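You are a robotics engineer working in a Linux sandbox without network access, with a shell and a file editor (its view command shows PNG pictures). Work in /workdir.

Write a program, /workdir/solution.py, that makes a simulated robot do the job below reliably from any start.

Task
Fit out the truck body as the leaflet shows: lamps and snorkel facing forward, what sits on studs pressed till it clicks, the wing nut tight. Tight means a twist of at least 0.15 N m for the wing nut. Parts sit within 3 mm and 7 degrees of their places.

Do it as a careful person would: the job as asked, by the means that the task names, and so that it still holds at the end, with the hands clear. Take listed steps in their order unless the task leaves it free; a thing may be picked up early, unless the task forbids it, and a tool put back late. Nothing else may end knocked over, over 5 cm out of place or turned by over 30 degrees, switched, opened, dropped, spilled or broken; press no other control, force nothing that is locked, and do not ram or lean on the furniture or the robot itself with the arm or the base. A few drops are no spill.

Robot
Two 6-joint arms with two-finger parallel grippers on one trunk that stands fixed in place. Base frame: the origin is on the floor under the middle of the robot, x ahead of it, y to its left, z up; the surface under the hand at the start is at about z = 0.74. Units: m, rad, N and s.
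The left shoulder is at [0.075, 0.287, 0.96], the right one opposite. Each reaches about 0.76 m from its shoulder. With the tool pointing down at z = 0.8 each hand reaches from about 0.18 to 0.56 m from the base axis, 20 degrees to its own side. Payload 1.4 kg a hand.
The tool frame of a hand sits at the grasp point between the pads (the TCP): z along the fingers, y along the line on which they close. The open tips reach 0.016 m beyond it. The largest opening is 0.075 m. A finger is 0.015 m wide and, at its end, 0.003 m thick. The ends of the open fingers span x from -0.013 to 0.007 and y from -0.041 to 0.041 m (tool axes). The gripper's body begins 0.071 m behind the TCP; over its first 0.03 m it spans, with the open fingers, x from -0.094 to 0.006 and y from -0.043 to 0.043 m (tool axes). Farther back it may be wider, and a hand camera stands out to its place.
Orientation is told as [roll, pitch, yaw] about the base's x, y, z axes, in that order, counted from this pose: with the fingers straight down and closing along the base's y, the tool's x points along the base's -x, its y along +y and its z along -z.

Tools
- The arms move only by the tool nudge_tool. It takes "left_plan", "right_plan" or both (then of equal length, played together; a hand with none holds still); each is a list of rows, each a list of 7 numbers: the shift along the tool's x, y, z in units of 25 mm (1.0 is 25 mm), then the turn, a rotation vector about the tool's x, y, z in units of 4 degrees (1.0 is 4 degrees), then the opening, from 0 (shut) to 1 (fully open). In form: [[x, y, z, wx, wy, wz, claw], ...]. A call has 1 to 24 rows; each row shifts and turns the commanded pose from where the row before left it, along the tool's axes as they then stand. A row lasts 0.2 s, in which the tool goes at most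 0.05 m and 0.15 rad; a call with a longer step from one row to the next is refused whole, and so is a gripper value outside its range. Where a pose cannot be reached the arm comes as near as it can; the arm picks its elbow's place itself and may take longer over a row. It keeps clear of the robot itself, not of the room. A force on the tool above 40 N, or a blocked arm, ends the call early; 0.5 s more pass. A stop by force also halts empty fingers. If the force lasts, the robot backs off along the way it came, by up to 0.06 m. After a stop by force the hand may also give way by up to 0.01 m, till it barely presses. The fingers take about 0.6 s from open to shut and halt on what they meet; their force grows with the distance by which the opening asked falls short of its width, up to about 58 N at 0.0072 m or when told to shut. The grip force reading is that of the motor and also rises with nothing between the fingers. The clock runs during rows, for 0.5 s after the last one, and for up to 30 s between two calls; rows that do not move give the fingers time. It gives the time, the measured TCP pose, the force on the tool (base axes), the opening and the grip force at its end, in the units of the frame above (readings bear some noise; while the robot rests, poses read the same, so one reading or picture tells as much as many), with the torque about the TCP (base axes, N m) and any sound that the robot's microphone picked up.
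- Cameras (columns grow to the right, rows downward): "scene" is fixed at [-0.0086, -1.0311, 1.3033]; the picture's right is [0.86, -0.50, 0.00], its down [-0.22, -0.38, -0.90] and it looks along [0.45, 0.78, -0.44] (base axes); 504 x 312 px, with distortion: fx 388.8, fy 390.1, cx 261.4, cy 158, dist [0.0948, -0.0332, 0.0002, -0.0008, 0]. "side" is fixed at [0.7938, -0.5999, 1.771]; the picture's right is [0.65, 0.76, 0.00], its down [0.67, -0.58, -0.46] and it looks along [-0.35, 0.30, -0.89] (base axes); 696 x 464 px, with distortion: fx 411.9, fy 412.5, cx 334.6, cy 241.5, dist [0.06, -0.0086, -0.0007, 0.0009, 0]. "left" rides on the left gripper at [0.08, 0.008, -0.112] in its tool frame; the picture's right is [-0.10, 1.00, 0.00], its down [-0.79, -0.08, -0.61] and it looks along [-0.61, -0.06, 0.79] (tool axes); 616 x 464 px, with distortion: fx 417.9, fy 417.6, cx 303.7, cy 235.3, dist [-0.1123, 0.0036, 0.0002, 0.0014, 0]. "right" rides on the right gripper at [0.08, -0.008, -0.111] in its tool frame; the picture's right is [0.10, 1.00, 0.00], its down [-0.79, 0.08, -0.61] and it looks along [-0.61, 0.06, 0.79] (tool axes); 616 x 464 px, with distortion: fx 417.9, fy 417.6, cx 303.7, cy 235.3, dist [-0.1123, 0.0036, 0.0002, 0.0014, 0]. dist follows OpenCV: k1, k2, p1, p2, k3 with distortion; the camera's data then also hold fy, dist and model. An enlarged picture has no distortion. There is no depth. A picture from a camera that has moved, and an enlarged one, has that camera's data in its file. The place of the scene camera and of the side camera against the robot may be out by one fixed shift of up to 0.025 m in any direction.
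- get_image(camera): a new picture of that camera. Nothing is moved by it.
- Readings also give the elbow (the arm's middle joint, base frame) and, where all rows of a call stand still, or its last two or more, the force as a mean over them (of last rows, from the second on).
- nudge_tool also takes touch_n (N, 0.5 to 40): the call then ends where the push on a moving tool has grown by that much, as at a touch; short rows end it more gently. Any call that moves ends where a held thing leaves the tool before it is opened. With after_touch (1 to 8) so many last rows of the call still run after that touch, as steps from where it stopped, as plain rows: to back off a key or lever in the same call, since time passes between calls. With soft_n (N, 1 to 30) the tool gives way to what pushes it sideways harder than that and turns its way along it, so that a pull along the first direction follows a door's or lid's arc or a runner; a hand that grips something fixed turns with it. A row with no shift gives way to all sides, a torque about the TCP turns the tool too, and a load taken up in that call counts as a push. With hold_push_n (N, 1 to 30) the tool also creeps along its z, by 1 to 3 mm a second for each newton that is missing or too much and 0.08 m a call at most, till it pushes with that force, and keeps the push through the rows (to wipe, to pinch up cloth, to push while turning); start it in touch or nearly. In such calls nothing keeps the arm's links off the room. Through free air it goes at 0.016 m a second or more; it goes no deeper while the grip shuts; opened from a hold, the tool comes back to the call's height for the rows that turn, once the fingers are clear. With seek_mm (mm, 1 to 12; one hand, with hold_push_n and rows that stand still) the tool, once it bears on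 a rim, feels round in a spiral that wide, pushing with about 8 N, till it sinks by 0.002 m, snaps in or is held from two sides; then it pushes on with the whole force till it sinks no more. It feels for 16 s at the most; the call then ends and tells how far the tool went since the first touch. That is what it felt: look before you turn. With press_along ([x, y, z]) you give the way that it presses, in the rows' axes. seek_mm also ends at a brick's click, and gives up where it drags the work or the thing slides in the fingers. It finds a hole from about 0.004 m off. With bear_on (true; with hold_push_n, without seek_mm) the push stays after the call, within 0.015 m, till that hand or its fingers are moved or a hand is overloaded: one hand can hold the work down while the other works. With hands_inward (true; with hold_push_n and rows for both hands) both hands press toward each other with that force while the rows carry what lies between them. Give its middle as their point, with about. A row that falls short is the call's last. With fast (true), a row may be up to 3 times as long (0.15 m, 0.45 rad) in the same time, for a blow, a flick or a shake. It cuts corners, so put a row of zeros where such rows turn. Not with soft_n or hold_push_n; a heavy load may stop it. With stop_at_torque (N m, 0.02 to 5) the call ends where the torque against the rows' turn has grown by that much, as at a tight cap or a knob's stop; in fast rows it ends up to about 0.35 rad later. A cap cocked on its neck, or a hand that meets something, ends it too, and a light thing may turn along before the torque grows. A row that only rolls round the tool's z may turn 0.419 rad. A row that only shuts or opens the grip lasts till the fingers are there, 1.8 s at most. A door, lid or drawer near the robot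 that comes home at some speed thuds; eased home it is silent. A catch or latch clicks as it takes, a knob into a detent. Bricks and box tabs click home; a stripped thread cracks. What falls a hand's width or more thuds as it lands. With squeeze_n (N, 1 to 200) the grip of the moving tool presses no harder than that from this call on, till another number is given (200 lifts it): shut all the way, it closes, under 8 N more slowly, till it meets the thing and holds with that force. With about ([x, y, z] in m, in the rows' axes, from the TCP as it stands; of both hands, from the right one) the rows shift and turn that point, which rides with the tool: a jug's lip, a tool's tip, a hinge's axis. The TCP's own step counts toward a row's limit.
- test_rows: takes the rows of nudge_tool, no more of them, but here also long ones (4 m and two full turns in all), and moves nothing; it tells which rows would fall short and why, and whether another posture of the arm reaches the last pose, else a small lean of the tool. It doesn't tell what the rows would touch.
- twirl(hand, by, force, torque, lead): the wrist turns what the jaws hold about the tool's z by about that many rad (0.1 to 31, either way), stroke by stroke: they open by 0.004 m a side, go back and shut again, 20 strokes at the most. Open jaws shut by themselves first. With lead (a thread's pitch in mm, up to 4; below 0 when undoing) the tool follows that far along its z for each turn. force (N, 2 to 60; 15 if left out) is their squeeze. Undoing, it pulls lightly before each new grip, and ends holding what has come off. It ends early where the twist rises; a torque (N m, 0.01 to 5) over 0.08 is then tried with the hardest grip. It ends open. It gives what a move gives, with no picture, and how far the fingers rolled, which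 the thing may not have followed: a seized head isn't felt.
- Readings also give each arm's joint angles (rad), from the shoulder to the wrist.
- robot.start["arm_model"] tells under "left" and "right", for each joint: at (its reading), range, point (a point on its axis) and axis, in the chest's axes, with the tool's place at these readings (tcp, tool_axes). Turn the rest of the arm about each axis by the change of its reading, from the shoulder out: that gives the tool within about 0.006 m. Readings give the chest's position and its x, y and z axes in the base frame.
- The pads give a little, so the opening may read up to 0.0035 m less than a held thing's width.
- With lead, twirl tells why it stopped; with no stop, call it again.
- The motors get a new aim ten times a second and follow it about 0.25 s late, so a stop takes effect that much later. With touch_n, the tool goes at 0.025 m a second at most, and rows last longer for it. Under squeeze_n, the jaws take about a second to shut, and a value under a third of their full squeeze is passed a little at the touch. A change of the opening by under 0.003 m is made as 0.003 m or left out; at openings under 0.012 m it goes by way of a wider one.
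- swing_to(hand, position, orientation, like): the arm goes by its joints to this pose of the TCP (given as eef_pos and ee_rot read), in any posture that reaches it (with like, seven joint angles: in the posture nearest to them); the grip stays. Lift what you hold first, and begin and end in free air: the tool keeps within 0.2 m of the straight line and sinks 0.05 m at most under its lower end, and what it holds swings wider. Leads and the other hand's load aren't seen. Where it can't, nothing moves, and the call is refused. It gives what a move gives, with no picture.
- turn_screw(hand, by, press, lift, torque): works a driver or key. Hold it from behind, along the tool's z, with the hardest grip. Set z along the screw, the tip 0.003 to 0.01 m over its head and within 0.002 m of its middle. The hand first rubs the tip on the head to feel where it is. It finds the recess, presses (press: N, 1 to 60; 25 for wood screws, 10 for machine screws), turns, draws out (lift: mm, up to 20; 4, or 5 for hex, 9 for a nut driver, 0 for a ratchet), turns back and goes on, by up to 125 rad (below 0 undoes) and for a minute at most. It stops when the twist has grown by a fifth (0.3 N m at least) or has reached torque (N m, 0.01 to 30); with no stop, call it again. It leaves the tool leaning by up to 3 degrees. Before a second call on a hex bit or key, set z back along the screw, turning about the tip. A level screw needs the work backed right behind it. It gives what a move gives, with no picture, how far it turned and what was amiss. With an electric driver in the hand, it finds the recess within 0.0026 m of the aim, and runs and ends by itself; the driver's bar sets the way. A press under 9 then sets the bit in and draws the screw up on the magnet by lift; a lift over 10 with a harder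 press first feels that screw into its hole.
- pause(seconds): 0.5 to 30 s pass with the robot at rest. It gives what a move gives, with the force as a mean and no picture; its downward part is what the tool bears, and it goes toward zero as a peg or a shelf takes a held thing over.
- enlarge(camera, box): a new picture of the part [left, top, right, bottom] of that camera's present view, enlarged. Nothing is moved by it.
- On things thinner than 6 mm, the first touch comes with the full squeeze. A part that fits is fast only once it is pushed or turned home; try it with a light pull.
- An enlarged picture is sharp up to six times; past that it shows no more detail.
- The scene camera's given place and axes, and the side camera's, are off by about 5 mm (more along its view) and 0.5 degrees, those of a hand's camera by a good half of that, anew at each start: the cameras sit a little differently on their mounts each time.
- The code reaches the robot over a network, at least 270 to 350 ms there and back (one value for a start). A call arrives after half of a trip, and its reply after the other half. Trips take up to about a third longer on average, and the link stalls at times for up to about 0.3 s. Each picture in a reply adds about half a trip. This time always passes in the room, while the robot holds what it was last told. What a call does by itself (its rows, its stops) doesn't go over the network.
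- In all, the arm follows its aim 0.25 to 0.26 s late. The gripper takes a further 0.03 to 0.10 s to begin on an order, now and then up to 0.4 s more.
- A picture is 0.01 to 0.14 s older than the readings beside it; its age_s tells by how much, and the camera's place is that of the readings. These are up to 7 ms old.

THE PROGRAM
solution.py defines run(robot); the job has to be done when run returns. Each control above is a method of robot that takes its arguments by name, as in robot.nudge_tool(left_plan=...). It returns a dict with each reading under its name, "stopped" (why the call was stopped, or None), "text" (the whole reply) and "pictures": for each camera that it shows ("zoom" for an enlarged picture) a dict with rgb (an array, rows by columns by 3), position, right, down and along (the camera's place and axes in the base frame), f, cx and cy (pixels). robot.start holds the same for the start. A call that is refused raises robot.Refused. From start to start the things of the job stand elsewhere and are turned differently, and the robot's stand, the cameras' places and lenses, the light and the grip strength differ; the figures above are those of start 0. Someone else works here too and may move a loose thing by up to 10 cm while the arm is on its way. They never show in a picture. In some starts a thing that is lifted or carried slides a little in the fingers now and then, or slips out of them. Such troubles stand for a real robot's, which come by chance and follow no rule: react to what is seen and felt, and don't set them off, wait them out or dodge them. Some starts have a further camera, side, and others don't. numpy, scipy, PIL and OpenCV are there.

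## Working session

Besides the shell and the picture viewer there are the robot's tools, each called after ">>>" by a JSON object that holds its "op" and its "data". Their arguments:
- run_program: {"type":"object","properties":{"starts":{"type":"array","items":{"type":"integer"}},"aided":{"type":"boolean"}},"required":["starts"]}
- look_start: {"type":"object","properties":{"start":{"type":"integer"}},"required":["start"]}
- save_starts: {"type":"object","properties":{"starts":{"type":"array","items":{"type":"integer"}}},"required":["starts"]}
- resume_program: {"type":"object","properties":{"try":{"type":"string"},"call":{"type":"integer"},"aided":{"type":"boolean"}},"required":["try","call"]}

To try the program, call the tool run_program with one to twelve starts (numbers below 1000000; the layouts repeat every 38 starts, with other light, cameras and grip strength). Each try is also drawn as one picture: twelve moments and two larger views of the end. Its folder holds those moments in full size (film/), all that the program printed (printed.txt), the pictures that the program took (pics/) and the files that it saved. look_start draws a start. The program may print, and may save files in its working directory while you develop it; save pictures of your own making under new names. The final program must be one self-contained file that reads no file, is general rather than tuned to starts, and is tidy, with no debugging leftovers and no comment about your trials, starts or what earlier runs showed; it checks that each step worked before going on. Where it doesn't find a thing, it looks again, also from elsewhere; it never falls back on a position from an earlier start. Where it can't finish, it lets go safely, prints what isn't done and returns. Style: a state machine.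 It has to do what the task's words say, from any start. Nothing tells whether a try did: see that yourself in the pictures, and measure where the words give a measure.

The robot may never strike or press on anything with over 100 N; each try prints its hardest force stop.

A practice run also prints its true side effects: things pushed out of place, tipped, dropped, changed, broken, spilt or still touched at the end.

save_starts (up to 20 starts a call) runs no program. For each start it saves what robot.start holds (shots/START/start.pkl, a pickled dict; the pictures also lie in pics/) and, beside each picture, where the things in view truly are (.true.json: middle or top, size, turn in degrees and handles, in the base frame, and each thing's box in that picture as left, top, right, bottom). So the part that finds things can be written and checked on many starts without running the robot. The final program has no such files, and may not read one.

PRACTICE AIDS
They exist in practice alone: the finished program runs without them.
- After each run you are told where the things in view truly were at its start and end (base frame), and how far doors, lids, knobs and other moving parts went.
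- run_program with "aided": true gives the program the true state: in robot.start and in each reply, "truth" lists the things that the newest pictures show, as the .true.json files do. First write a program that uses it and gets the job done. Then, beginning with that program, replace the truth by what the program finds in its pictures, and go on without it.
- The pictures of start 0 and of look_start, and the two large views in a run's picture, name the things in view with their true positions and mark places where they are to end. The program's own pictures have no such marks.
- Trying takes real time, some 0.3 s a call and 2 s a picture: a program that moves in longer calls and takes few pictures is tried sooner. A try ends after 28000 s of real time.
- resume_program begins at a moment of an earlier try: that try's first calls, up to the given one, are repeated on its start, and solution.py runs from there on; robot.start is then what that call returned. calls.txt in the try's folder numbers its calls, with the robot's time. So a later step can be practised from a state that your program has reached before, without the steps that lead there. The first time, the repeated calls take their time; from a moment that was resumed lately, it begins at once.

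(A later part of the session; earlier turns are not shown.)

```bash
cd /workdir; cat src/k_job.py
```

```text
# ---------------------------------------------------------------- the job, as a state machine: each state returns the next

PATIENCE = 6  # troubles after which a step is given up


class Job:
    def __init__(self, robot, world):
        self.world, self.driver = world, Driver(robot, world)
        self.surveyor, self.planner = Surveyor(self.driver), Planner(world)
        self.hands = Handler(self.surveyor)
        self.steps, self.fitted, self.failures = list(JOB), {}, collections.Counter()
        self.step = self.move = self.aim = self.berth = None
        self.heard, self.chores = np.inf, []  # the clicks that there had been when the present part came to its base

    def run(self, state):
        while state is not None:
            try:
                state = state()
            except Trouble as trouble:
                log('TROUBLE', state.__name__, trouble)  # dev
                state = self.note(trouble)

    def note(self, trouble):
        """Keeps in mind what went wrong, so that the next try differs."""
        if isinstance(trouble, Astray):
            self.world.lose(trouble.thing)
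        elif self.aim is not None:
            self.planner.shunned.append((self.move.arm, self.aim @ self.move.grasp.tool))
        self.failures[self.step] += 0.5 if isinstance(trouble, Astray) else 1
        self.aim = None
        return self.recover if self.failures[self.step] < 2 * PATIENCE else self.finish

    @property
    def truck(self):
        if not self.world.named('truck'):
            raise Trouble('the truck was not found')
        return self.world.named('truck')[0]

    @property
    def clicked(self):
        return self.driver.clicks > self.heard

    def due(self, step):
        below = {'nut': 'tyre'}.get(step.name, step.base)
        ready = below == 'truck' or any(done.name == below for done in self.fitted)
        return ready and step not in self.fitted and self.failures[step] < PATIENCE

    def survey(self):
        self.surveyor.survey()
        return self.choose

    def choose(self):
        keep(self)  # dev
        left = [step for step in self.steps if self.due(step)]
        if not left:
            return self.tidy
        self.step = 'berth'
        if self.berth is None and self.failures[self.step] < PATIENCE:
            ahead = [step for step in self.steps[self.steps.index(left[0]):] if step not in self.fitted]
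            self.berth, self.chores = self.planner.berth(self.truck, ahead, 1 + self.failures[left[0]] / 2)
            log('BERTH', self.truck.pose[:2, 3], self.berth[:2, 3], [thing.name for thing in self.chores])  # dev
        if self.berth is not None and (self.chores or apart(self.truck.pose, self.berth, 0.02, 6 * DEG)):
            return self.clear
        self.step, self.planner.reserved = left[0], []
        things = [thing for thing in self.world.named(self.step.name) if thing not in self.fitted.values()]
        if not things or not self.world.named(self.step.base):
            raise Trouble(f'no {self.step.name} was found')
        if self.step.name == 'nut' and on_post(things[0], self.truck):
            return self.screw
        self.move = self.planner.bring(things, seats_of(self.step), self.world.named(self.step.base)[0])
        return self.fetch

    def clear(self):
        """Takes the next thing out of the truck's way, or else goes on to tow it."""
        self.planner.reserved = self.planner.lane(self.truck, self.berth)
        if not self.chores:
            return self.tow
        thing = self.chores.pop(0)
        self.planner.stubborn[thing] += 1
        self.move = self.planner.aside(thing, self.berth)
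        return self.fetch

    def tow(self):
        self.move = move = self.planner.tow(self.truck, self.berth)
        self.aim, self.berth = move.thing.pose, None
        self.hands.take(move.arm, move.thing, move.grasp)
        self.hands.tow(move.arm, move.thing, move.place)
        return self.choose

    def fetch(self):
        move = self.move
        rise = 0.02 + (move.thing.parent is not None) * move.thing.kind.entry * MM
        self.world.relabel(move.thing, move.twin)
        self.aim = move.thing.pose
        self.hands.take(move.arm, move.thing, move.grasp)
        move.origin = move.thing.pose if move.thing.parent is None else None
        self.hands.lift(move.arm, move.thing, move.grasp, rise)
        return self.put_down if move.base is None else self.fit

    def put_down(self):
        self.aim = self.move.place
        self.hands.put_down(self.move.arm, self.move.place, self.move.grasp.rough)
        self.planner.stubborn[self.move.thing] = 0
        return self.choose

    def fit(self):
        """Sets the held part on its studs and presses it, or lowers it into its holder, and lets go."""
        arm, thing, base, seat = self.move.arm, self.move.thing, self.move.base, self.move.place
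        log('FIT', thing.name, arm.hand, 'lean', lean(base.pose @ seat @ inv(thing.local)) / DEG, 'q', arm.posture(base.pose @ seat @ inv(thing.local))[0])  # dev
        self.aim = base.pose @ seat
        self.hands.approach(arm, base, seat)
        self.heard = self.driver.clicks
        for attempt in range(7):
            done = self.hands.enter(arm, base, seat, attempt)
            if done and not self.clicked and thing.name not in ('rack', 'nut'):
                done = self.hands.sink(arm, base, seat) if thing.kind.crown is None else self.hands.press(arm, thing.foot) or self.hands.seated(arm, base, seat)
            if done or self.clicked:
                log('ENTERED', thing.name, attempt)  # dev
                return self.leave
            self.hands.withdraw(arm, base, seat)
        raise Trouble(f'the {thing.name} did not go into its place')

    def leave(self):
        if self.move.arm.held is not None:
            self.hands.ease(self.move.arm)
            self.hands.release(self.move.arm, self.move.base)
        return self.check

    def check(self):
        """Sees that a part sits in its place, and presses it with the fingertips if it has not clicked yet."""
        arm, thing, base, seat = self.move.arm, self.move.thing, self.move.base, self.move.place
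        self.aim = None
        for _ in range(4):
            seen = self.hands.sees(arm, thing, (2, 4))
            beside, above, tilt = thing.misfit(base.pose @ seat)
            log('LEFT', thing.name, seen, self.clicked, step_of(inv(seat) @ thing.local) * UNITS, truly(thing))  # dev
            if not self.clicked and seen is False:
                raise Astray(thing)
            if thing.name == 'nut' and on_post(thing, base):
                return self.screw
            if not self.clicked and (beside > 4 * MM or tilt > 12 * DEG or (thing.kind.crown is None and above > 3 * MM)):
                raise Trouble(f'the {thing.name} does not sit in its place')
            if self.clicked or thing.kind.crown is None:
                self.world.fuse(base, thing, seat, inv(spread_of(0.6, (0.5, 0.5, 0.5 if thing.kind.folds < 3 else 90))))
                self.fitted[self.step], self.heard, self.berth = thing, np.inf, None if thing.name == 'tyre' else self.berth
                return self.choose
            arm, tool = self.planner.poke(thing)
            self.hands.poke(arm, thing, tool)
            self.planner.shunned.append((arm, thing.pose @ tool))
        raise Trouble(f'the {thing.name} did not click')

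    def screw(self):
        """Turns the nut that sits on its post till it is tight."""
        nut, truck = self.world.named('nut')[0], self.truck
        cost, arm, tool, angle = self.planner.strokes(truck.pose @ seats_of(self.step)[0], self.world.obstacles(nut))
        log('SCREW', cost, arm.hand, 'lean', lean(tool) / DEG, 'stroke', angle / DEG)  # dev
        keep(self, 'nut')  # dev
        if not np.isfinite(cost):
            raise Trouble('no hand can turn the nut')
        self.planner.shunned.append((arm, tool))
        self.hands.screw(arm, nut, inv(truck.pose) @ tool, angle)
        self.fitted[self.step] = nut
        return self.choose

    def recover(self):
        if self.clicked and self.move.arm.held is not None:
            return self.leave
        for arm in self.world.arms.values():
            self.hands.retreat(arm)
            if arm.held is not None:
                self.hands.put_down(arm, self.planner.way_out(self.move), self.move.grasp.rough)
        if self.clicked:
            return self.check
        self.heard, self.berth = np.inf, None
        return self.search

    def search(self):
        if self.surveyor.missing():
            self.surveyor.search()
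        return self.choose

    def tidy(self):
        """Brings the truck, and then the pallet, back to where they stood."""
        self.step, self.berth = 'tidy', shift(-0.015 * X) @ self.truck.home
        if apart(self.truck.pose, self.truck.home, 0.038, 20 * DEG):
            self.chores = self.planner.in_lane(self.truck, self.berth)
            return self.clear
        self.planner.reserved = []
        for pallet in self.world.named('pallet'):
            if all(apart(pallet.pose, home, 0.035, 20 * DEG) for home in pallet.home @ pallet.kind.twins):
                self.move = self.planner.bring([pallet], shift(-0.01 * X) @ pallet.home @ pallet.kind.twins)
                return self.fetch
        return self.finish

    def finish(self):
        """Lets go, takes the hands clear and tells what is not done."""
        for arm in self.world.arms.values():
            with contextlib.suppress(Trouble):
                if arm.held is not None:
                    self.hands.release(arm, None)
                self.driver.travel(arm, self.driver.parking(arm))
        undone = [step.name for step in self.steps if step not in self.fitted]
        print('Not fitted: ' + ', '.join(undone) if undone else 'Everything is fitted.')


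def run(robot):
    job = Job(robot, World(robot.start))
    job.run(job.survey)
```

```bash
cd /workdir; cat src/d_arm.py src/g_motion.py
```

```text
# ---------------------------------------------------------------- the arms (all functions take stacks of postures or poses)

HANDS = ('left', 'right')
SHOULDERS = {'left': np.array([0.06, 0.3, 0.96]), 'right': np.array([0.06, -0.3, 0.96])}
OFFSET, UPPER_ARM, FOREARM, BEND, WRIST = 0.02, 0.264, 0.25224, 0.2402, 0.074
TOOL = np.array([0.0442, 0, 0.166])
DOWN = np.diag([-1.0, 1, -1])
LOWEST = np.array([-1.9, -1.536, 0.5, -1.536, 0.035, -2.059])
HIGHEST = np.array([1.9, 2.059, 3.054, 1.536, 3.107, 2.059])
STIFFNESS = np.array([80.0, 80, 80, 10, 10, 10])
LONGEST_LEAD = 0.097  # an arm that trails its command by more counts as blocked
OPEN = 0.075


def turns(axis, angles):
    matrices = np.zeros(np.shape(angles) + (3, 3))
    a, b = (axis + 1) % 3, (axis + 2) % 3
    matrices[..., axis, axis] = 1
    matrices[..., a, a] = matrices[..., b, b] = np.cos(angles)
    matrices[..., b, a], matrices[..., a, b] = np.sin(angles), -np.sin(angles)
    return matrices


def poses(rotations, positions):
    matrices = np.zeros(np.broadcast_shapes(np.shape(rotations)[:-2], np.shape(positions)[:-1]) + (4, 4))
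    matrices[..., :3, :3], matrices[..., :3, 3], matrices[..., 3, 3] = rotations, positions, 1
    return matrices


def chain(hand, q):
    """A point on each joint's axis, the axes, and the tool's pose."""
    base = turns(2, q[..., 0])
    links = [base @ turns(1, angle) for angle in (q[..., 1], q[..., 1] + q[..., 2] - BEND, q[..., 1:4].sum(-1))]
    points = [SHOULDERS[hand] + OFFSET * base[..., 0]]
    for link, length in zip(links, (UPPER_ARM, FOREARM, WRIST)):
        points.append(points[-1] + length * link[..., 2])
    tool = links[2] @ turns(0, q[..., 4] - np.pi / 2) @ turns(2, q[..., 5])
    points = [points[0] - OFFSET * base[..., 0]] + points + points[-1:]
    axes = [base[..., 2], base[..., 1], base[..., 1], base[..., 1], links[2][..., 0], tool[..., 2]]
    return np.stack(points, -2), np.stack(axes, -2), poses(tool, points[-1] + tool @ TOOL)


def forward(hand, q):
    return chain(hand, np.asarray(q, float))[2]


def jacobian(hand, q):
    """The tool's step in its own axes for a turn of each joint."""
    points, axes, tool = chain(hand, q)
    return np.hstack([np.cross(axes, tool[:3, 3] - points) @ tool[:3, :3], axes @ tool[:3, :3]]).T


def backward(hand, tool):
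    """The posture for a tool pose, and how far its joints are from their limits (below 0: out of reach)."""
    wrist = tool[..., :3, 3] - tool[..., :3, :3] @ TOOL - SHOULDERS[hand]
    swivel = np.arctan2(wrist[..., 1], wrist[..., 0])
    local = turns(2, -swivel) @ tool[..., :3, :3]
    sway = np.arccos(local[..., 1, 2].clip(-1, 1))
    pitch = (np.arctan2(local[..., 0, 2], local[..., 2, 2]) + 1) % (2 * np.pi) - 1
    roll = np.arctan2(local[..., 1, 0], local[..., 1, 1])
    out = np.hypot(wrist[..., 0], wrist[..., 1]) - OFFSET - WRIST * np.sin(pitch)
    up = wrist[..., 2] - WRIST * np.cos(pitch)
    cosine = (out ** 2 + up ** 2 - UPPER_ARM ** 2 - FOREARM ** 2) / (2 * UPPER_ARM * FOREARM)
    elbow = np.arccos(cosine.clip(-1, 1))
    lean = np.arctan2(out, up) - np.arctan2(FOREARM * np.sin(elbow), UPPER_ARM + FOREARM * np.cos(elbow))
    q = np.stack([swivel, lean, elbow + BEND, pitch - lean - elbow - BEND, sway, roll], -1)
    return q, slack(q)


def slack(q):
    return np.minimum(q - LOWEST, HIGHEST - q).min(-1)


def read_pose(reply, hand):
    return pose(Rotation.from_euler('xyz', reply[hand + '_ee_rot']).as_matrix() @ DOWN, reply[hand + '_eef_pos'])


def read_posture(reply, hand):
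    """The joints' coarse readings (the left arm counts three the other way round), refined by the pose that is read."""
    q = np.delete(reply[hand + '_joint angles'], 2)
    q = q if hand == 'right' else q * (-1, 1, 1, 1, -1, -1) + (0, 0, 0, 0, np.pi, 0)
    weights = np.repeat((7, 1), 3)
    slopes, miss = weights[:, None] * jacobian(hand, q), weights * step_of(inv(forward(hand, q)) @ read_pose(reply, hand))
    return q + np.linalg.solve(slopes.T @ slopes + np.eye(6), slopes.T @ miss)


# ---------------------------------------------------------------- keeping clear

def finger_rib(z):
    """How far back the finger on the tool's +y side reaches at a height, and how thick it is in front and there (mm)."""
    return [np.interp(z, (-60, 16), ends) for ends in ((-94, -6.2), (26, 2.9), (18, 2.4))]


def finger_balls():
    """Points on its edges and its outer face."""
    points = []
    for z in (16, 12, 8, 3, -2, -8, -15, -23, -31, -40, -50, -60, -74):
        back, thick, thin = finger_rib(z)
        points += [(5.8, 0, z, 0), (back, 0, z, 0), *np.linspace((5.8, thick, z, 0), (back, thin, z, 0), 2 + int((5.8 - back) / 19))]
    return MM * np.array(points)


FINGER_BALLS = finger_balls()
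FINGER_FACE = MM * np.array([(x, 0, z, 0) for z in range(15, -61, -3) for x in np.arange(7, finger_rib(z)[0] - 3, -3)])
PALM_BALLS = MM * np.array([(x, y, -82, 13) for x in (-83, -64, -44, -24, -5) for y in (-36, -12, 12, 36)] +
                           [(-44, 0, z, 32) for z in (-110, -135, -165)] + [(-85, y, -108, 22) for y in (-14, 14)] +
                           [(87, 0, -121, 24), (58, 0, -131, 14), (34, 0, -128, 14), (10, 0, -120, 16)])


def hand_balls(opening):
    fingers = FINGER_BALLS + (0, opening / 2, 0, 0)
    return np.vstack([fingers, fingers * (1, -1, 1, 1), PALM_BALLS])


def link_balls(hand, q):
    """Balls along the arm from the middle of the upper arm to the wrist."""
    points, axes, _ = chain(hand, q)
    spots = [points[..., k, :] + share * (points[..., k + 1, :] - points[..., k, :])
             for k, shares in ((1, (0.6, 0.8, 1)), (2, (0.2, 0.4, 0.6, 0.8, 1)), (3, (0.5, 1))) for share in shares]
    spots = np.stack(spots + [points[..., 4, :] - 0.035 * axes[..., 4, :]], -2)
    return np.concatenate([spots, np.full(spots.shape[:-1] + (1,), 0.042)], -1)


def placed(tools, balls):
    """Sets of balls that ride on poses."""
    spots = balls[..., :3] @ np.swapaxes(tools[..., :3, :3], -1, -2) + tools[..., None, :3, 3]
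    return np.concatenate([spots, np.broadcast_to(balls[..., 3:], spots.shape[:-1] + (1,))], -1)


class Solid(Shape):
    """A shape with a table of distances from its surface, and with points that stand for that surface."""

    def __init__(self, pieces):
        super().__init__(pieces)
        self.step = step = np.clip(self.radius / 100, 0.7 * MM, 2 * MM if len(pieces) > 9 else 6 * MM)
        self.origin = self.corners.min(0) - 5 * step
        size = np.ceil((self.corners.max(0) - self.origin) / step).astype(int) + 6
        near = np.full(size, np.inf, np.float32)
        for hull in self.hulls:
            low, high = (((end - self.origin) / step).astype(int) for end in (hull.corners.min(0), hull.corners.max(0)))
            cell = tuple(slice(a - 3, b + 5) for a, b in zip(low, high))
            x, y, z = (self.origin[k] + step * index.astype(np.float32) for k, index in enumerate(np.ogrid[cell]))
            near[cell] = np.minimum(near[cell], functools.reduce(np.maximum, (a * x + b * y + d + c * z for a, b, c, d in hull.planes)))
        far = step * ndimage.distance_transform_edt(near > step / 2)
        self.field = np.where(far > 2 * step, far, np.minimum(near, far + step / 2)).astype(np.float32)
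        cloud = np.vstack([self.corners, self.origin + step * np.argwhere(np.abs(near) < step / 2)[::7]])
        cloud = cloud[self.distance(cloud) > -step]
        chosen, spread = [], norm(cloud - self.middle, axis=1)
        for _ in range(int(np.clip(self.radius / MM * 1.5, 50, 300))):
            chosen.append(cloud[spread.argmax()])
            spread = np.minimum(spread, norm(cloud - chosen[-1], axis=1))
        self.balls = np.c_[chosen, np.zeros(len(chosen))]

    def distance(self, points):
        index = (points - self.origin) / self.step
        inside = index.clip(0, np.array(self.field.shape) - 1)
        beyond = self.step * norm(index - inside, axis=1)
        value = ndimage.map_coordinates(self.field, inside.T, order=1)
        return np.where(beyond > 0, np.hypot(value, beyond), value)


def clearance(balls, obstacles, floor=TABLE_Z, enough=0.04):
    """For each set of balls, its least distance from the table and from a list of (solid, pose)."""
    least = np.minimum(balls[..., 2] - balls[..., 3] - floor, enough)
    spots, radii, least = balls[..., :3].reshape(-1, 3), balls[..., 3].ravel(), least.ravel()
    for solid, place in obstacles:
        corners = carry(place, solid.corners)
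        reach = enough + radii.max(initial=0)
        low, high = corners.min(0) - reach, corners.max(0) + reach
        near = np.flatnonzero((spots[:, 2] < high[2]) & (spots[:, 1] > low[1]) & (spots[:, 1] < high[1]))
        near = near[(spots[near, 0] > low[0]) & (spots[near, 0] < high[0])]
        if len(near):
            least[near] = np.minimum(least[near], solid.distance(carry(inv(place), spots[near])) - radii[near])
    return least.reshape(balls.shape[:-1]).min(-1)


# ---------------------------------------------------------------- moving the soft arms

LEVERS = np.array([0.45, 0.45, 0.4, 0.24, 0.17, 0.08])  # about how far each joint is from the fingertips
SCATTER = spread_of(0.55, 0.1)  # of what the tool makes of a command
SHY_BALLS = np.vstack([hand_balls(0.05)[:-len(PALM_BALLS):5] + (0, 0, 0, 0.008), PALM_BALLS[:-4] + (0, 0, 0, 0.022),
                       PALM_BALLS[-4:] + (0, 0, 0, 0.004)])
SUBSETS = np.array(list(itertools.product((0, 1), repeat=6)))[1:]


class Trouble(Exception):
    """A step did not go as planned."""


class Astray(Trouble):
    def __init__(self, thing):
        super().__init__(f'the {thing.name} is not where it was')
        self.thing = thing


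def yardstick(tool, points, weights=np.eye(3), tilt=0.012):
    """Rows that turn a small step of the tool into the weighted lengths by which it misses at some points."""
    rotation = tool[:3, :3]
    rows = [weights @ np.c_[rotation, -skew(point - tool[:3, 3]) @ rotation] / np.sqrt(len(points)) for point in points]
    return np.vstack(rows + [np.c_[np.zeros((3, 3)), tilt * rotation]])


def shyness(tools):
    """How much further than it insists the robot is from its own body, at some tool poses as read."""
    return clearance(placed(tools, SHY_BALLS), [STAND], 0)


def eased(rows):
    """Shares of a way that starts and ends gently, for a way that would take so many rows at an even pace."""
    count = 2 + int(1.3 * rows)
    return (1 - np.cos(np.pi * np.arange(1, count + 1) / count))[:, None] / 2


class Driver:
    """Carries out motions, keeping the world up to date."""

    def __init__(self, robot, world):
        self.robot, self.world, self.reply, self.clicks = robot, world, robot.start, 0
        self.random = np.random.default_rng(0)

    def call(self, control, **arguments):
        try:
            self.reply = getattr(self.robot, control)(**arguments)
        except self.robot.Refused as refusal:
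            raise Trouble(f'{control} was refused: {refusal}')
        self.world.note(self.reply)
        self.clicks += sum(line.count('snap') + line.count('click') for line in self.reply['text'].splitlines() if line.startswith('heard'))
        trace(self, control, arguments)  # dev
        return self.reply

    def picture(self, camera, around=None, radius=0.0):
        """A view from a camera, enlarged about a point if one is given; None if that point is not in its picture."""
        if around is None:
            view = camera.view(self.robot.get_image(camera=camera.name)['pictures'][camera.name])
        else:
            point = carry(inv(camera.pose), around)
            centre = camera.pixels(point)
            if point[2] < 0.03 or (centre < 0).any() or (centre > camera.size).any():
                return None
            half = camera.size / 2 * np.clip(2 * radius * camera.lens['f'] / point[2] / camera.size[1], 1 / 6, 1)
            centre = centre.clip(half, camera.size - half)
            box = [float(value) for value in (*(centre - half), *(centre + half))]
            view = camera.view(self.robot.enlarge(camera=camera.name, box=box)['pictures']['zoom'])
        self.world.expose(view)
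        return view

    def anchor(self, arm):
        """Gives the arm a known aim again. Only in free air."""
        if arm.adrift:
            arm.aim, arm.adrift = arm.q + arm.leads(arm.q, 0), False
            tool = forward(arm.hand, arm.aim)
            self.call('swing_to', hand=arm.hand, position=tool[:3, 3].tolist(), like=list(self.reply[arm.hand + '_joint angles']),
                      orientation=Rotation.from_matrix(tool[:3, :3] @ DOWN).as_euler('xyz').tolist())

    def play(self, arm, aims, **options):
        """Sends the joints' aims as rows, one for every 0.2 s. False if the arm was stopped on the way."""
        rows = []
        for aim in aims:
            whole = step_of(inv(forward(arm.hand, arm.aim)) @ forward(arm.hand, aim))
            between = forward(arm.hand, np.linspace(arm.aim, aim, 2 + int(max(norm(whole[:3]) / 0.04, norm(whole[3:]) / 0.12))))
            rows += [np.r_[step_of(inv(a) @ b) / np.repeat((0.025, 4 * DEG), 3), arm.opening / OPEN] for a, b in zip(between, between[1:])]
            arm.aim = aim
        for first in range(0, len(rows), 24):
            if self.call('nudge_tool', **{arm.hand + '_plan': np.array(rows[first:first + 24]).tolist()}, **options)['stopped']:
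                arm.aim, arm.adrift = arm.q, True
                return False
        return True

    def bear(self, arm, aims):
        if not self.play(arm, aims):
            raise Trouble(f'the {arm.hand} arm was stopped')

    def grip(self, arm, opening, **options):
        rows = 1 + int(abs(opening - arm.width) / 0.025)
        arm.opening = min(opening, OPEN)
        self.play(arm, [arm.aim] * (rows + 1), **options)

    def move(self, arm, postures, free=True):
        """Goes through closely spaced postures, and ends with an aim at which the joints are at ease."""
        (aims, ways), end = arm.aims(postures), postures[-1]
        self.bear(arm, aims + [aims[-1], aims[-1], end + arm.leads(end, 0)])
        if free and gap(arm.read, forward(arm.hand, end))[0] > 0.012:
            log('  adrift', (end - arm.q) / MM)  # dev
            arm.adrift = True
        elif free:
            arm.learn(end, ways)

    def wind(self, arm, tool, point, angle, push=0.0, **options):
        """Turns the tool clockwise from a pose about the upright line through a point, pushing down there. False if it is stopped."""
        postures = arm.posture(shift(point) @ poses(turns(2, -angle * eased(abs(angle) / 0.15)[:, 0]), np.zeros(3)) @ shift(-point) @ tool)[0]
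        points, axes, _ = chain(arm.hand, postures)
        aims = np.array(arm.aims(postures)[0]) - push * np.cross(axes, point - points)[..., 2] / STIFFNESS
        return self.play(arm, [*aims, aims[-1]], **options)

    def follow(self, arm, postures, pace=0.025):
        """Goes through postures, halting at each."""
        path = [arm.q]
        for q in postures:
            step = q - path[-1]
            path += list(path[-1] + eased(np.abs(step * np.maximum(LEVERS, 0.2)).max() / pace) * step * (np.abs(step) > 0.002))
        self.move(arm, path[1:])

    def glide(self, arm, *tools, pace=0.012, free=True):
        """Takes the tool along straight lines through some poses."""
        path, at = [arm.q], arm.pose
        for tool in tools:
            step = np.r_[tool[:3, 3] - at[:3, 3], vector_of(tool[:3, :3] @ at[:3, :3].T)]
            postures, margins = arm.posture(displaced(at, eased(max(norm(step[:3]), 0.2 * norm(step[3:])) / pace) * step))
            if margins[-1] < -0.03 and free:
                raise Trouble(f'the {arm.hand} arm cannot reach that far')
            postures = postures[:max(1, (margins > -0.03).sum())].clip(LOWEST, HIGHEST)
            path += list(np.where(np.abs(postures - path[-1]).max(0) > 0.002, postures, path[-1]))
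            at = tool
        self.move(arm, path[1:], free)

    def trim(self, arm, goal, rows):
        """One small step toward a tool pose, by only those joints that are worth their scatter."""
        wanted, steering = rows @ step_of(inv(arm.pose) @ goal), jacobian(arm.hand, arm.q)
        slopes = rows @ steering
        used, scatter = slopes * SUBSETS[:, None], np.linalg.solve(steering, np.sqrt(SCATTER))
        normal = np.swapaxes(used, 1, 2) @ used + np.diag((0.07 * norm(slopes, axis=0)) ** 2 + 1e-9)
        steps = np.linalg.solve(normal, (wanted @ used)[..., None])[..., 0]
        strays = 0.7 * ((used @ scatter) ** 2).sum((1, 2)) + 0.3 * ((used * norm(scatter, axis=1)) ** 2).sum((1, 2))
        step, before = steps[(((steps @ slopes.T - wanted) ** 2).sum(1) + 0.3 * strays).argmin()], arm.q
        self.move(arm, [arm.q + step])
        log('    trim', norm(wanted) / MM, (step / MM).round(), ((arm.q - before) / MM).round())  # dev

    def settle(self, arm, goal, rows, within, tries=8):
        """Trims till the tool is near enough to a pose by a yardstick, and tells how near it is."""
        for attempt in range(tries + 1):
            miss = norm(rows @ step_of(inv(arm.pose) @ goal))
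            if miss < within * (1 + attempt / tries) or attempt == tries:
                log('  settled', attempt, miss / MM)  # dev
                if miss > within + 5 * MM:
                    arm.adrift = True
                    raise Trouble(f'the {arm.hand} arm does not get where it should')
                return miss
            self.trim(arm, goal, rows)

    def offsets(self, arm, force, point, torque=np.zeros(3)):
        """How far the joints' aims must lead for the tool to put a force and a torque on something at a point."""
        tool = arm.pose
        wrench = np.r_[force @ tool[:3, :3], (torque + np.cross(point - tool[:3, 3], force)) @ tool[:3, :3]]
        return jacobian(arm.hand, arm.q).T @ wrench / STIFFNESS

    # -------- ways through free air

    def bulk(self, arm):
        """Balls in the tool's axes for the hand and for what it carries."""
        carried = [placed(inv(arm.pose) @ thing.pose, thing.solid.balls) for thing in self.world.things if thing.rides_on(arm)]
        return np.vstack([hand_balls(max(arm.width, arm.opening))] + carried)

    def other(self, arm):
        return next(one for one in self.world.arms.values() if one is not arm)

    def elbow_room(self, arm, postures, balls):
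        """The clearance from the other arm in each of a stack of postures."""
        mine = np.concatenate([placed(arm.tool(postures), balls[::5]), link_balls(arm.hand, postures)], 1)
        theirs = self.other(arm).balls()[::-2]
        apart = cdist(mine[..., :3].reshape(-1, 3), theirs[:, :3]) - theirs[:, 3]
        return (apart.min(1).reshape(mine.shape[:2]) - mine[..., 3]).min(1) - 0.03

    def room(self, arm, postures, balls, obstacles, others=True):
        """The clearance of the tool's balls and of the arm's links in each of a stack of postures."""
        least = np.min([clearance(placed(arm.tool(postures), balls), obstacles), clearance(link_balls(arm.hand, postures), obstacles[:-1]),
                        shyness(forward(arm.hand, postures)) + 0.012], 0)
        return np.minimum(least, self.elbow_room(arm, postures, balls)) if others else least

    def waypoints(self, arm, ends):
        """Postures over and behind two postures, between them, and high over the table."""
        tools, random = forward(arm.hand, ends), self.random
        escapes = np.vstack([shift(up * Z) @ tools @ shift(-back * Z) for up in (0, 0.025, 0.06, 0.11, 0.17) for back in (0, 0.03, 0.07) if up or back])
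        tools = np.repeat(tools, 40, 0)
        inward = (SHOULDERS[arm.hand] - tools[:, :3, 3]) * (1, 1, 0)
        tools[:, :3, 3] += random.uniform(0.02, 0.28, (80, 1)) * Z + random.uniform(-0.15, 0.5, (80, 1)) * inward + random.normal(0, 0.02, (80, 3))
        mixed = ends[0] + random.uniform(0, 1, (60, 1)) * (ends[1] - ends[0]) + random.normal((0, -0.35, -0.1, 0, 0, 0), 0.3, (60, 6))
        high = [(end[0], *bends, *(end[4:] + share * ((np.pi / 2, 0) - end[4:])))
                for end in ends for share in (0, 0.7) for bends in ((-0.2, 1.9, 1.1), (0.2, 1.4, 1.1), (-0.4, 1.9, 0.6))]
        return np.vstack([backward(arm.hand, np.vstack([escapes, tools]))[0], mixed, high]).clip(LOWEST + 0.04, HIGHEST - 0.04)

    def route(self, arm, goal, margin):
        """Postures that lead to a goal posture through free air, or None."""
        def cramped(postures):
            needed = np.minimum(tight, 0.7 * tight) - 0.001 + 6 * margin * cdist(postures * LEVERS, ends * LEVERS)
            return self.room(arm, postures, balls, obstacles) < needed.min(1).clip(None, margin)
        balls, obstacles, ends = self.bulk(arm), self.world.obstacles(arm), np.array([arm.q, goal])
        tight, nodes = self.room(arm, ends, balls, obstacles), self.waypoints(arm, ends)
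        nodes = np.vstack([ends, nodes[~cramped(nodes)]])
        spans = cdist(nodes * LEVERS, nodes * LEVERS)
        lengths, checked = spans + 0.06, set()
        for _ in range(100):
            before = dijkstra(lengths, indices=0, return_predecessors=True)[1]
            if before[1] < 0:
                return None
            way = [1]
            while way[0]:
                way.insert(0, before[way[0]])
            fresh = [pair for pair in zip(way, way[1:]) if pair not in checked]
            if not fresh:
                return nodes[way[1:]]
            a, b = fresh[0]
            checked.add((a, b))
            postures = np.linspace(nodes[a], nodes[b], 8 + int(spans[a, b] / 0.012))
            for away in cdist(postures[cramped(postures)][::10] * LEVERS, nodes * LEVERS):  # legs that pass close by may be blocked too
                lengths += 0.1 * np.exp(-((away + away[:, None]) ** 2 - spans ** 2) / 0.25 ** 2) * np.outer(away > 0.04, away > 0.04)
                lengths[a, b] = lengths[b, a] = np.inf
        return None

    def parking(self, arm):
        return np.array([np.sign(SHOULDERS[arm.hand][1]) * 0.9, -0.2, 1.6, 1.2, np.pi / 2, 0])

    def travel(self, arm, goal):
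        """Takes an arm to a posture, with the other one out of its way, the slower the narrower the way is."""
        other = self.other(arm)
        way = self.route(arm, goal, 0.022) if self.elbow_room(arm, goal[None], self.bulk(arm))[0] > 0.035 else None
        if way is None and norm(other.q - self.parking(other)) > 0.2:
            with contextlib.suppress(Trouble):
                self.thread(other, self.parking(other))
        self.thread(arm, goal, way)

    def thread(self, arm, goal, way=None):
        for margin, pace in ((0.022, 0.03 if arm.held is None else 0.022), (0.011, 0.015), (0.005, 0.01)):
            way = self.route(arm, goal, margin) if way is None else way
            if way is not None:
                self.anchor(arm)
                return self.follow(arm, way, pace)
        raise Trouble(f'no free way for the {arm.hand} arm')
```

```bash
cd /workdir; cat src/i_plan.py
```

```text
# ---------------------------------------------------------------- choosing hands, grasps and ways round

BACK_OFF = 0.04
REGRASP = 1.5  # what it costs to put a thing down and take it anew
BULKY = {'leaflet': 999, 'rack': 4, 'pallet': 1.5, 'tyre': 1.5, 'bull bar': 1.5}  # and to put some things aside
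WINGS = Pinch((0, 0, 0), Y, 36, ())  # the fingers' way round the nut's wings
ROUND_THE_NUT = Grasps(Grasp(WINGS, pose(rot_y(tilt * DEG) @ DOWN, 5.5 * MM * Z) @ shift(-0.016 * Z), abs(tilt) / 12) for tilt in (0, 6, -6, 12, -12))


@dataclasses.dataclass
class Move:
    """A thing, as turned by one of its twins, is taken to a place: on its base, or on the table if there is none."""
    thing: Thing
    twin: np.ndarray
    arm: Arm
    grasp: Grasp
    place: np.ndarray
    base: Thing = None
    origin: np.ndarray = None  # where on the table it came from


def lean(tools):
    return np.arccos(np.clip(-tools[..., 2, 2], -1, 1))


def heading_of(place):
    return np.arctan2(place[1, 0], place[0, 0])


def slide(start, end, pitch):
    """Poses about so far apart that lead from one pose on the table to another."""
    step = np.r_[end[:3, 3] - start[:3, 3], vector_of(end[:3, :3] @ start[:3, :3].T)]
    count = 1 + int((norm(step[:3]) + 0.2 * norm(step[3:])) / pitch)
    return displaced(start, np.arange(1, count + 1)[:, None] / count * step)


def lies_on(thing, pallet):
    return clearance(placed(shift(-0.008 * Z) @ thing.pose, thing.solid.balls), [(pallet.solid, pallet.pose)], 0) < 0.004 and thing.middle[2] > PALLET_Z


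def on_post(nut, truck):
    beside, above, tilt = nut.misfit(truck.pose @ seats_of(JOB[-1])[0])
    return nut.parent is truck and beside < 2.5 * MM and above < 10 * MM and tilt < 15 * DEG


def strain(arm, tools, rise, fine, force):
    """What it costs an arm to work at each of some tool poses: infinite where it cannot get there, back off and rise."""
    costs = np.full(len(tools), np.inf)
    rough, margins = backward(arm.hand, tools)
    near = np.flatnonzero(margins > -0.25)
    if len(near):
        at = displaced(tools[near], -arm.errors @ arm.effects(rough[near])[1])
        postures, margins = backward(arm.hand, np.stack([at, at @ shift(-0.025 * Z), shift(rise * Z) @ at], 1))
        margins = (margins + (0, 0.03, 0.03)).min(1)
        good = (margins > 0.06) & (np.abs(postures - postures[:, :1]).max((1, 2)) < 0.6)
        costs[near] = np.where(good, np.clip(1.3 - margins / 0.2, 0, None), np.inf)
        shy = shyness(at[good])
        costs[near[good]] += np.where(shy > 0, np.clip(1.5 - shy / 0.01, 0, None), np.inf)
        costs[near] += ((0.5 if fine else 0.35) / np.maximum(postures[:, 0, 2] - BEND, 0.1)) ** 2  # a stretched arm is unsteady
        if fine:  # and a wrist far from over the work gives way to a push
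            points, axes, _ = chain(arm.hand, postures[:, 0])
            ways = np.cross(axes, at[:, None, :3, 3] - points)
            strongest = LONGEST_LEAD / norm((ways * ways[..., 2:] / STIFFNESS[:, None]).sum(1), axis=1)
            costs[near] += np.clip((np.abs(ways[:, 3:5, 2]).max(1) - 0.13) / 0.04, 0, None) + np.clip((force - strongest) / 4, 0, 2.5)
    return costs + (lean(tools) / ((38 if fine else 70) * DEG)) ** 2


def tightness(sweeps, places, obstacles):
    """What it costs to squeeze the hand in between other things."""
    room = clearance(placed(places, sweeps), obstacles, TABLE_Z + 0.2 * MM, 0.003)
    return np.where(room > 0.6 * MM, 1 - room / 0.003, np.inf)


class Planner:
    def __init__(self, world):
        self.world, self.arms, self.random = world, list(world.arms.values()), np.random.default_rng(0)
        self.shunned = []   # arms and tool poses at which something went wrong
        self.reserved = []  # solids and poses where nothing may be put down
        self.stubborn = collections.Counter()  # how often each thing could not be put aside

    def costs(self, grasps, places, obstacles, entry=None, force=0):
        """For each arm, pose and grasp, what it costs to take or leave a thing; with an entry, on studs that high, pushing with a force."""
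        tools = (places[:, None] @ grasps.tools).reshape(-1, 4, 4)
        lowest = np.array([(grasps.sweeps @ np.float32([*place[2, :3], -1])).min(1) + place[2, 3] for place in places]).ravel()
        costs, which = np.full((len(self.arms), len(tools)), np.inf), np.flatnonzero((lean(tools) < 75 * DEG) & (lowest > TABLE_Z))
        for row, arm in zip(costs, self.arms):
            row[which] = strain(arm, tools[which], 0.015 + (entry or 0) * MM, entry is not None, force)
        which = np.flatnonzero(np.isfinite(costs).any(0))
        if len(which):
            costs[:, which] += tightness(grasps.sweeps[which % len(grasps)], places[which // len(grasps)], obstacles)
        for row, arm in zip(costs, self.arms):
            which = np.flatnonzero(np.isfinite(row))
            if len(which):
                row[which[clearance(link_balls(arm.hand, backward(arm.hand, tools[which])[0]), obstacles[:-1]) < 0.012]] = np.inf
        for arm, tool in self.shunned:
            costs[self.arms.index(arm)] += 1.5 * np.exp(-(((tools - tool) / (0.6, 0.6, 0.6, 0.03)) ** 2).sum((1, 2)))
        return costs.reshape(len(self.arms), len(places), len(grasps))

    def efforts(self, *task):
        """For each arm and grasp, the least of these costs, and at which pose that is."""
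        costs = self.costs(*task)
        return costs.min(1), costs.argmin(1)

    def strokes(self, seat, obstacles):
        """The cost of the easiest stroke that turns the nut on, its arm, the tool's pose at its start, and its angle."""
        places, lengths = seat @ spins(24)[::-1], np.arange(7, 13)
        costs = self.costs(ROUND_THE_NUT, places, obstacles, 0) + ROUND_THE_NUT.costs
        costs = np.array([np.max([np.roll(costs, -k, 1) for k in range(length + 1)], 0) + (12 - length) / 4 for length in lengths])
        length, arm, start, grasp = np.unravel_index(costs.argmin(), costs.shape)
        return costs.min(), self.arms[arm], places[start] @ ROUND_THE_NUT.tools[grasp], lengths[length] * 15 * DEG

    def rough_grasps(self, thing):
        def feasible(tools):
            low = placed(tools, hand_balls(0.02)[::3]) @ (0, 0, 1, -1)
            return (low.min(1) > carry(thing.pose, thing.solid.corners)[:, 2].min() - 3 * MM) & (np.max([backward(hand, tools)[1] for hand in HANDS], 0) > -0.1)
        return thing.kind.rough_grasps(thing.pose, feasible)

    def table(self):
        """The table's axes, and the corners of a part of it that is sure: where things stood, and to both sides of the leaflet."""
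        axes = self.world.grid.pose if self.world.grid else np.eye(4)
        feet = [carry(inv(axes) @ thing.home, thing.solid.corners[(thing.solid.corners @ thing.home[2, :3]).argsort()[:8]]) for thing in self.world.things]
        sides = [carry(inv(axes), leaflet.middle) + 0.56 * side * Y for leaflet in self.world.named('leaflet') for side in SIDES]
        feet = np.vstack(feet + sides + [carry(inv(axes), self.world.under_hands)])
        return axes, feet.min(0)[:2], feet.max(0)[:2]

    def free_places(self, thing, count, near=None, lies=None):
        """Poses at which a thing could lie free on the table, anywhere or close to some others, and what their narrowness costs."""
        solid, (axes, low, high), lies = thing.solid, self.table(), np.array(lies or thing.kind.leavings)
        if near is None:
            tries = count * int(8 + (solid.radius / 0.014) ** 2)
            spots = carry(axes, np.c_[self.random.uniform(low, high, (tries, 2)), np.zeros(tries)])
            rotations = turns(2, self.random.uniform(0, 2 * np.pi, tries)) @ lies[self.random.integers(len(lies), size=tries)]
        else:
            near = near[self.random.integers(len(near), size=4 * count)]
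            spots = near[:, :3, :3] @ solid.middle + near[:, :3, 3] + self.random.normal(0, 0.035, (len(near), 3))
            rotations = turns(2, self.random.normal(0, 0.3, len(near))) @ near[:, :3, :3]
        places = resting(solid, rotations, spots)
        balls = placed(places, solid.balls[:60])
        flat = carry(inv(axes), balls[..., :3])[..., :2]
        reach = cdist(spots[:, :2], [shoulder[:2] for shoulder in SHOULDERS.values()]).min(1)
        room = clearance(balls, self.world.obstacles(thing) + self.reserved, 0, 0.035)
        good = np.flatnonzero(((flat > low) & (flat < high)).all((1, 2)) & (reach > 0.17) & (reach < 0.58) & (room > 0.014))[:count]
        return places[good], 1 - room[good] / 0.035

    def route(self, things, final, direct=True):
        """The first move of the easiest way for one of some like things to a goal that costs each arm and grasp so much.

        The move has no place if it goes straight there."""
        kind, holding = things[0].kind, things[0].kind.grasps.costs
        takings, twins = map(np.array, zip(*[self.efforts(kind.grasps, thing.pose @ kind.twins, self.world.obstacles(thing), None if thing.parent is None else kind.entry)
                                             for thing in things]))
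        if not np.isfinite(takings.min()):
            return self.rescue(things[self.random.integers(len(things))])
        leavings, places, further = [final], [None], np.zeros(1)
        totals = (takings + holding + final)[None] + (0 if direct else np.inf)
        for count in (60, 30, 30, 60, 30):
            if totals.min() < REGRASP + final.min() + 1 or not np.isfinite(final.min()):
                break
            best = np.argsort(totals.min((1, 2, 3))[1:])[:5] + 1
            best = [places[k] for k in best if np.isfinite(totals[k].min())]
            for place, narrow in zip(*self.free_places(things[0], count, np.array(best) if count < 60 and best else None)):
                leavings.append(self.efforts(kind.grasps, place[None], self.world.obstacles(things[0]) + self.reserved[-1:])[0] + narrow / 4)
                places.append(place)
            hops = np.array([(leaving + holding + np.array(leavings)).min((1, 2)) for leaving in leavings]) + REGRASP
            further = dijkstra(hops, indices=0)
            totals = takings + holding + (np.array(leavings) + further[:, None, None])[:, None]
            totals[0] += 0 if direct else np.inf
        where, which, arm, grasp = np.unravel_index(totals.argmin(), totals.shape)
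        log('PLAN', things[0].name, 'direct', totals[0].min(), 'best', totals.min(), 'further', further[where], 'take', takings.min(), 'final', final.min(), len(places))  # dev
        if not np.isfinite(totals.min()):
            raise Trouble(f'no way to move the {things[0].name} was found')
        return Move(things[which], kind.twins[twins[which, arm, grasp]], self.arms[arm], kind.grasps[grasp], places[where])

    def rescue(self, thing):
        """A move that takes a thing, by any rough hold, to where it can be taken properly."""
        grasps, obstacles = self.rough_grasps(thing), self.world.obstacles(thing)
        taking = self.efforts(grasps, thing.pose[None], obstacles)[0] + grasps.costs if grasps else np.full(1, np.inf)
        if not np.isfinite(taking.min()):
            raise Trouble(f'no hold on the {thing.name} was found')
        best = taking.min(0).argsort()[:24]
        grasps, (places, narrow) = Grasps([grasps[k] for k in best]), self.free_places(thing, 100, lies=[settled(thing.kind, thing.pose)[:3, :3]])
        costs = np.array([taking[:, best] + self.efforts(grasps, shift(4 * MM * Z) @ place[None], obstacles)[0] + extra +
                          self.efforts(thing.kind.grasps, place @ thing.kind.twins, obstacles + self.reserved[-1:])[0].min() for place, extra in zip(places, narrow)])
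        log('PLAN rescue', thing.name, taking.min(), costs.min(initial=np.inf))  # dev
        if not np.isfinite(costs.min(initial=np.inf)):
            raise Trouble(f'no free place for the {thing.name} was found')
        where, arm, grasp = np.unravel_index(costs.argmin(), costs.shape)
        return Move(thing, np.eye(4), self.arms[arm], grasps[grasp], places[where])

    def bring(self, things, goals, base=None):
        """The next move that takes one of some like things to one of some poses on a base, or on the table."""
        kind, riders = things[0].kind, [thing for thing in things if thing.parent is not None or base is None]
        final, goal = self.efforts(kind.grasps, goals if base is None else base.pose @ goals, self.world.obstacles(*riders), base and kind.entry, kind.push)
        move = self.route(riders or things, final)
        if move.place is None:
            move.place, move.base = goals[goal[self.arms.index(move.arm), kind.grasps.index(move.grasp)]], base
        return move

    def aside(self, thing, berth):
        """A move that takes a thing off the reserved part of the table, to where it is handy later on."""
        steps = [step for step in JOB if step.name == thing.name]
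        ends = berth @ seats_on_truck(steps[0]) if steps else thing.home[None]
        around = [(KINDS['truck'].solid, berth)] * len(steps[:1]) + [STAND]
        return self.route([thing], self.efforts(thing.kind.grasps, ends, around, thing.kind.entry)[0].clip(None, 3), False)

    # -------- the truck's place

    def lane(self, truck, berth):
        """The space that the truck crosses on its way to a pose."""
        return [(KINDS['berth'].solid, place) for place in slide(truck.pose, berth, 0.03)]

    def in_lane(self, truck, berth):
        """The loose things that the truck would come close to, the topmost first."""
        lane, loose = self.lane(truck, berth), [thing for thing in self.world.things if thing.parent is None and thing is not truck]
        found = [thing for thing in loose if clearance(placed(thing.pose, thing.solid.balls), lane, 0) < (0.002 if thing.name == 'leaflet' else 0.012)]
        return [thing for thing in loose if thing not in found and any(one.name == 'pallet' and lies_on(thing, one) for one in found)] + \
            sorted(found, key=lambda thing: thing.name == 'pallet')

    def load(self, truck, place):
        """The truck and what is on it, were it at another pose."""
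        return [(thing.solid, place @ inv(truck.pose) @ thing.pose) for thing in self.world.things if thing.rides_on(truck)]

    def eases(self, truck):
        """For each loose part, a function that tells what it costs to take it beside some solids in the truck's stead."""
        def ease(thing, rough, solids):
            obstacles = solids + self.world.obstacles(thing, truck)
            least = self.efforts(thing.kind.grasps, thing.pose @ thing.kind.twins, obstacles)[0].min()
            if np.isfinite(least) or not rough():
                return least
            return REGRASP + (self.efforts(rough(), thing.pose[None], obstacles)[0] + rough().costs).min()
        return {thing: functools.partial(ease, thing, functools.cache(functools.partial(self.rough_grasps, thing)))
                for thing in self.world.things if thing.parent is None and any(step.name == thing.name for step in JOB)}

    def reach(self, step, place):
        """What a step costs the arms with the truck at a pose."""
        if step.name == 'nut':
            return self.strokes(place @ seats_of(step)[0], built(place, JOB[:-1]) + [STAND])[0]
        return self.efforts(KINDS[step.name].grasps, place @ seats_on_truck(step), [STAND], 0, KINDS[step.name].push)[0].min()

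    def berth(self, truck, steps, urgency):
        """A pose for the truck, and the things to be moved first since they are in its way or would be hemmed in there.

        The pose frees parts that cannot be taken now, or else suits the next of some steps and the hardest ones."""
        def cost(place):
            total = sum(min(eases[thing](self.load(truck, place)), 60) for thing in eases if not np.isfinite(now[thing]))
            total += sum(weight * min(self.reach(step, place), 8) for step, weight in weights.items() if weight)
            if place is here:
                return total - REGRASP
            return total + sum(BULKY.get(thing.name, 0.5) + 3 * self.stubborn[thing] ** 2 for thing in self.in_lane(truck, place)) + 3 * gap(here, place)[0]
        here, heading, eases = truck.pose, heading_of(truck.pose), self.eases(truck)
        weights = {step: max(urgency * (step is steps[0]), {'board': 2, 'nut': 0.3}.get(step.name, 0)) for step in steps}
        now = {thing: ease(self.load(truck, here)) for thing, ease in eases.items()}
        turned = rot_z(np.sign(heading) * np.clip(abs(heading), 85 * DEG, 95 * DEG))
        berth = min([here] + [pose(turned, (x, y, TABLE_Z)) for x in np.arange(0.38, 0.49, 0.02) for y in np.arange(-0.24, 0.25, 0.04)], key=cost)
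        berth = berth if apart(here, berth, 0.02, 6 * DEG) else here
        blockers = [] if berth is here else self.in_lane(truck, berth)
        hemmed = [thing for thing, ease in eases.items() if thing not in blockers and self.stubborn[thing] < 2 and
                  ease(self.load(truck, berth) if thing.name == 'rack' else built(berth, JOB)) > now[thing] + 2 * REGRASP]
        return berth, blockers + hemmed

    def tow(self, truck, berth):
        """A move that slides the truck to a pose, or as far toward it as one hold allows."""
        grasps, places = truck.kind.grasps, np.array(slide(truck.pose, berth, 0.03))
        costs = [self.efforts(grasps, place[None], self.load(truck, place) + [STAND])[0] for place in places]
        costs = np.maximum.accumulate(np.maximum(costs, self.efforts(grasps, truck.pose[None], self.world.obstacles())[0]))
        costs += grasps.costs + (lean(grasps.tools) / (30 * DEG)) ** 4
        costs[:-1] += 3 + np.arange(len(places) - 1)[::-1, None, None] / 10
        log('PLAN tow', costs.min((1, 2)))  # dev
        if not np.isfinite(costs.min()):
            raise Trouble('no hold on the truck was found')
        far, arm, grasp = np.unravel_index(costs.argmin(), costs.shape)
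        return Move(truck, np.eye(4), self.arms[arm], grasps[grasp], places[far])

    def way_out(self, move):
        """A place on the table for what a hand holds, as it now lies in the fingers."""
        thing, grasps = move.thing, Grasps([Grasp(move.grasp.pinch, inv(move.thing.local))])
        places, narrow = self.free_places(thing, 200)
        costs = narrow + [self.efforts(grasps, place[None], self.world.obstacles(thing))[0][self.arms.index(move.arm), 0] for place in places]
        if np.isfinite(costs.min(initial=np.inf)):
            return places[costs.argmin()]
        if move.origin is None:
            raise Trouble(f'no free place for the {thing.name} was found')
        return move.origin

    def poke(self, thing):
        """The arm, and its tool's pose on a thing, with which to press it home."""
        pokes = thing.kind.pokes
        costs = self.efforts(pokes, thing.pose[None], self.world.obstacles(), 0, thing.kind.push + 4)[0] + lean(pokes.tools) / (25 * DEG)
        if not np.isfinite(costs.min()):
            raise Trouble(f'the {thing.name} cannot be pressed')
        arm, which = np.unravel_index(costs.argmin(), costs.shape)
        return self.arms[arm], pokes.tools[which]
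```

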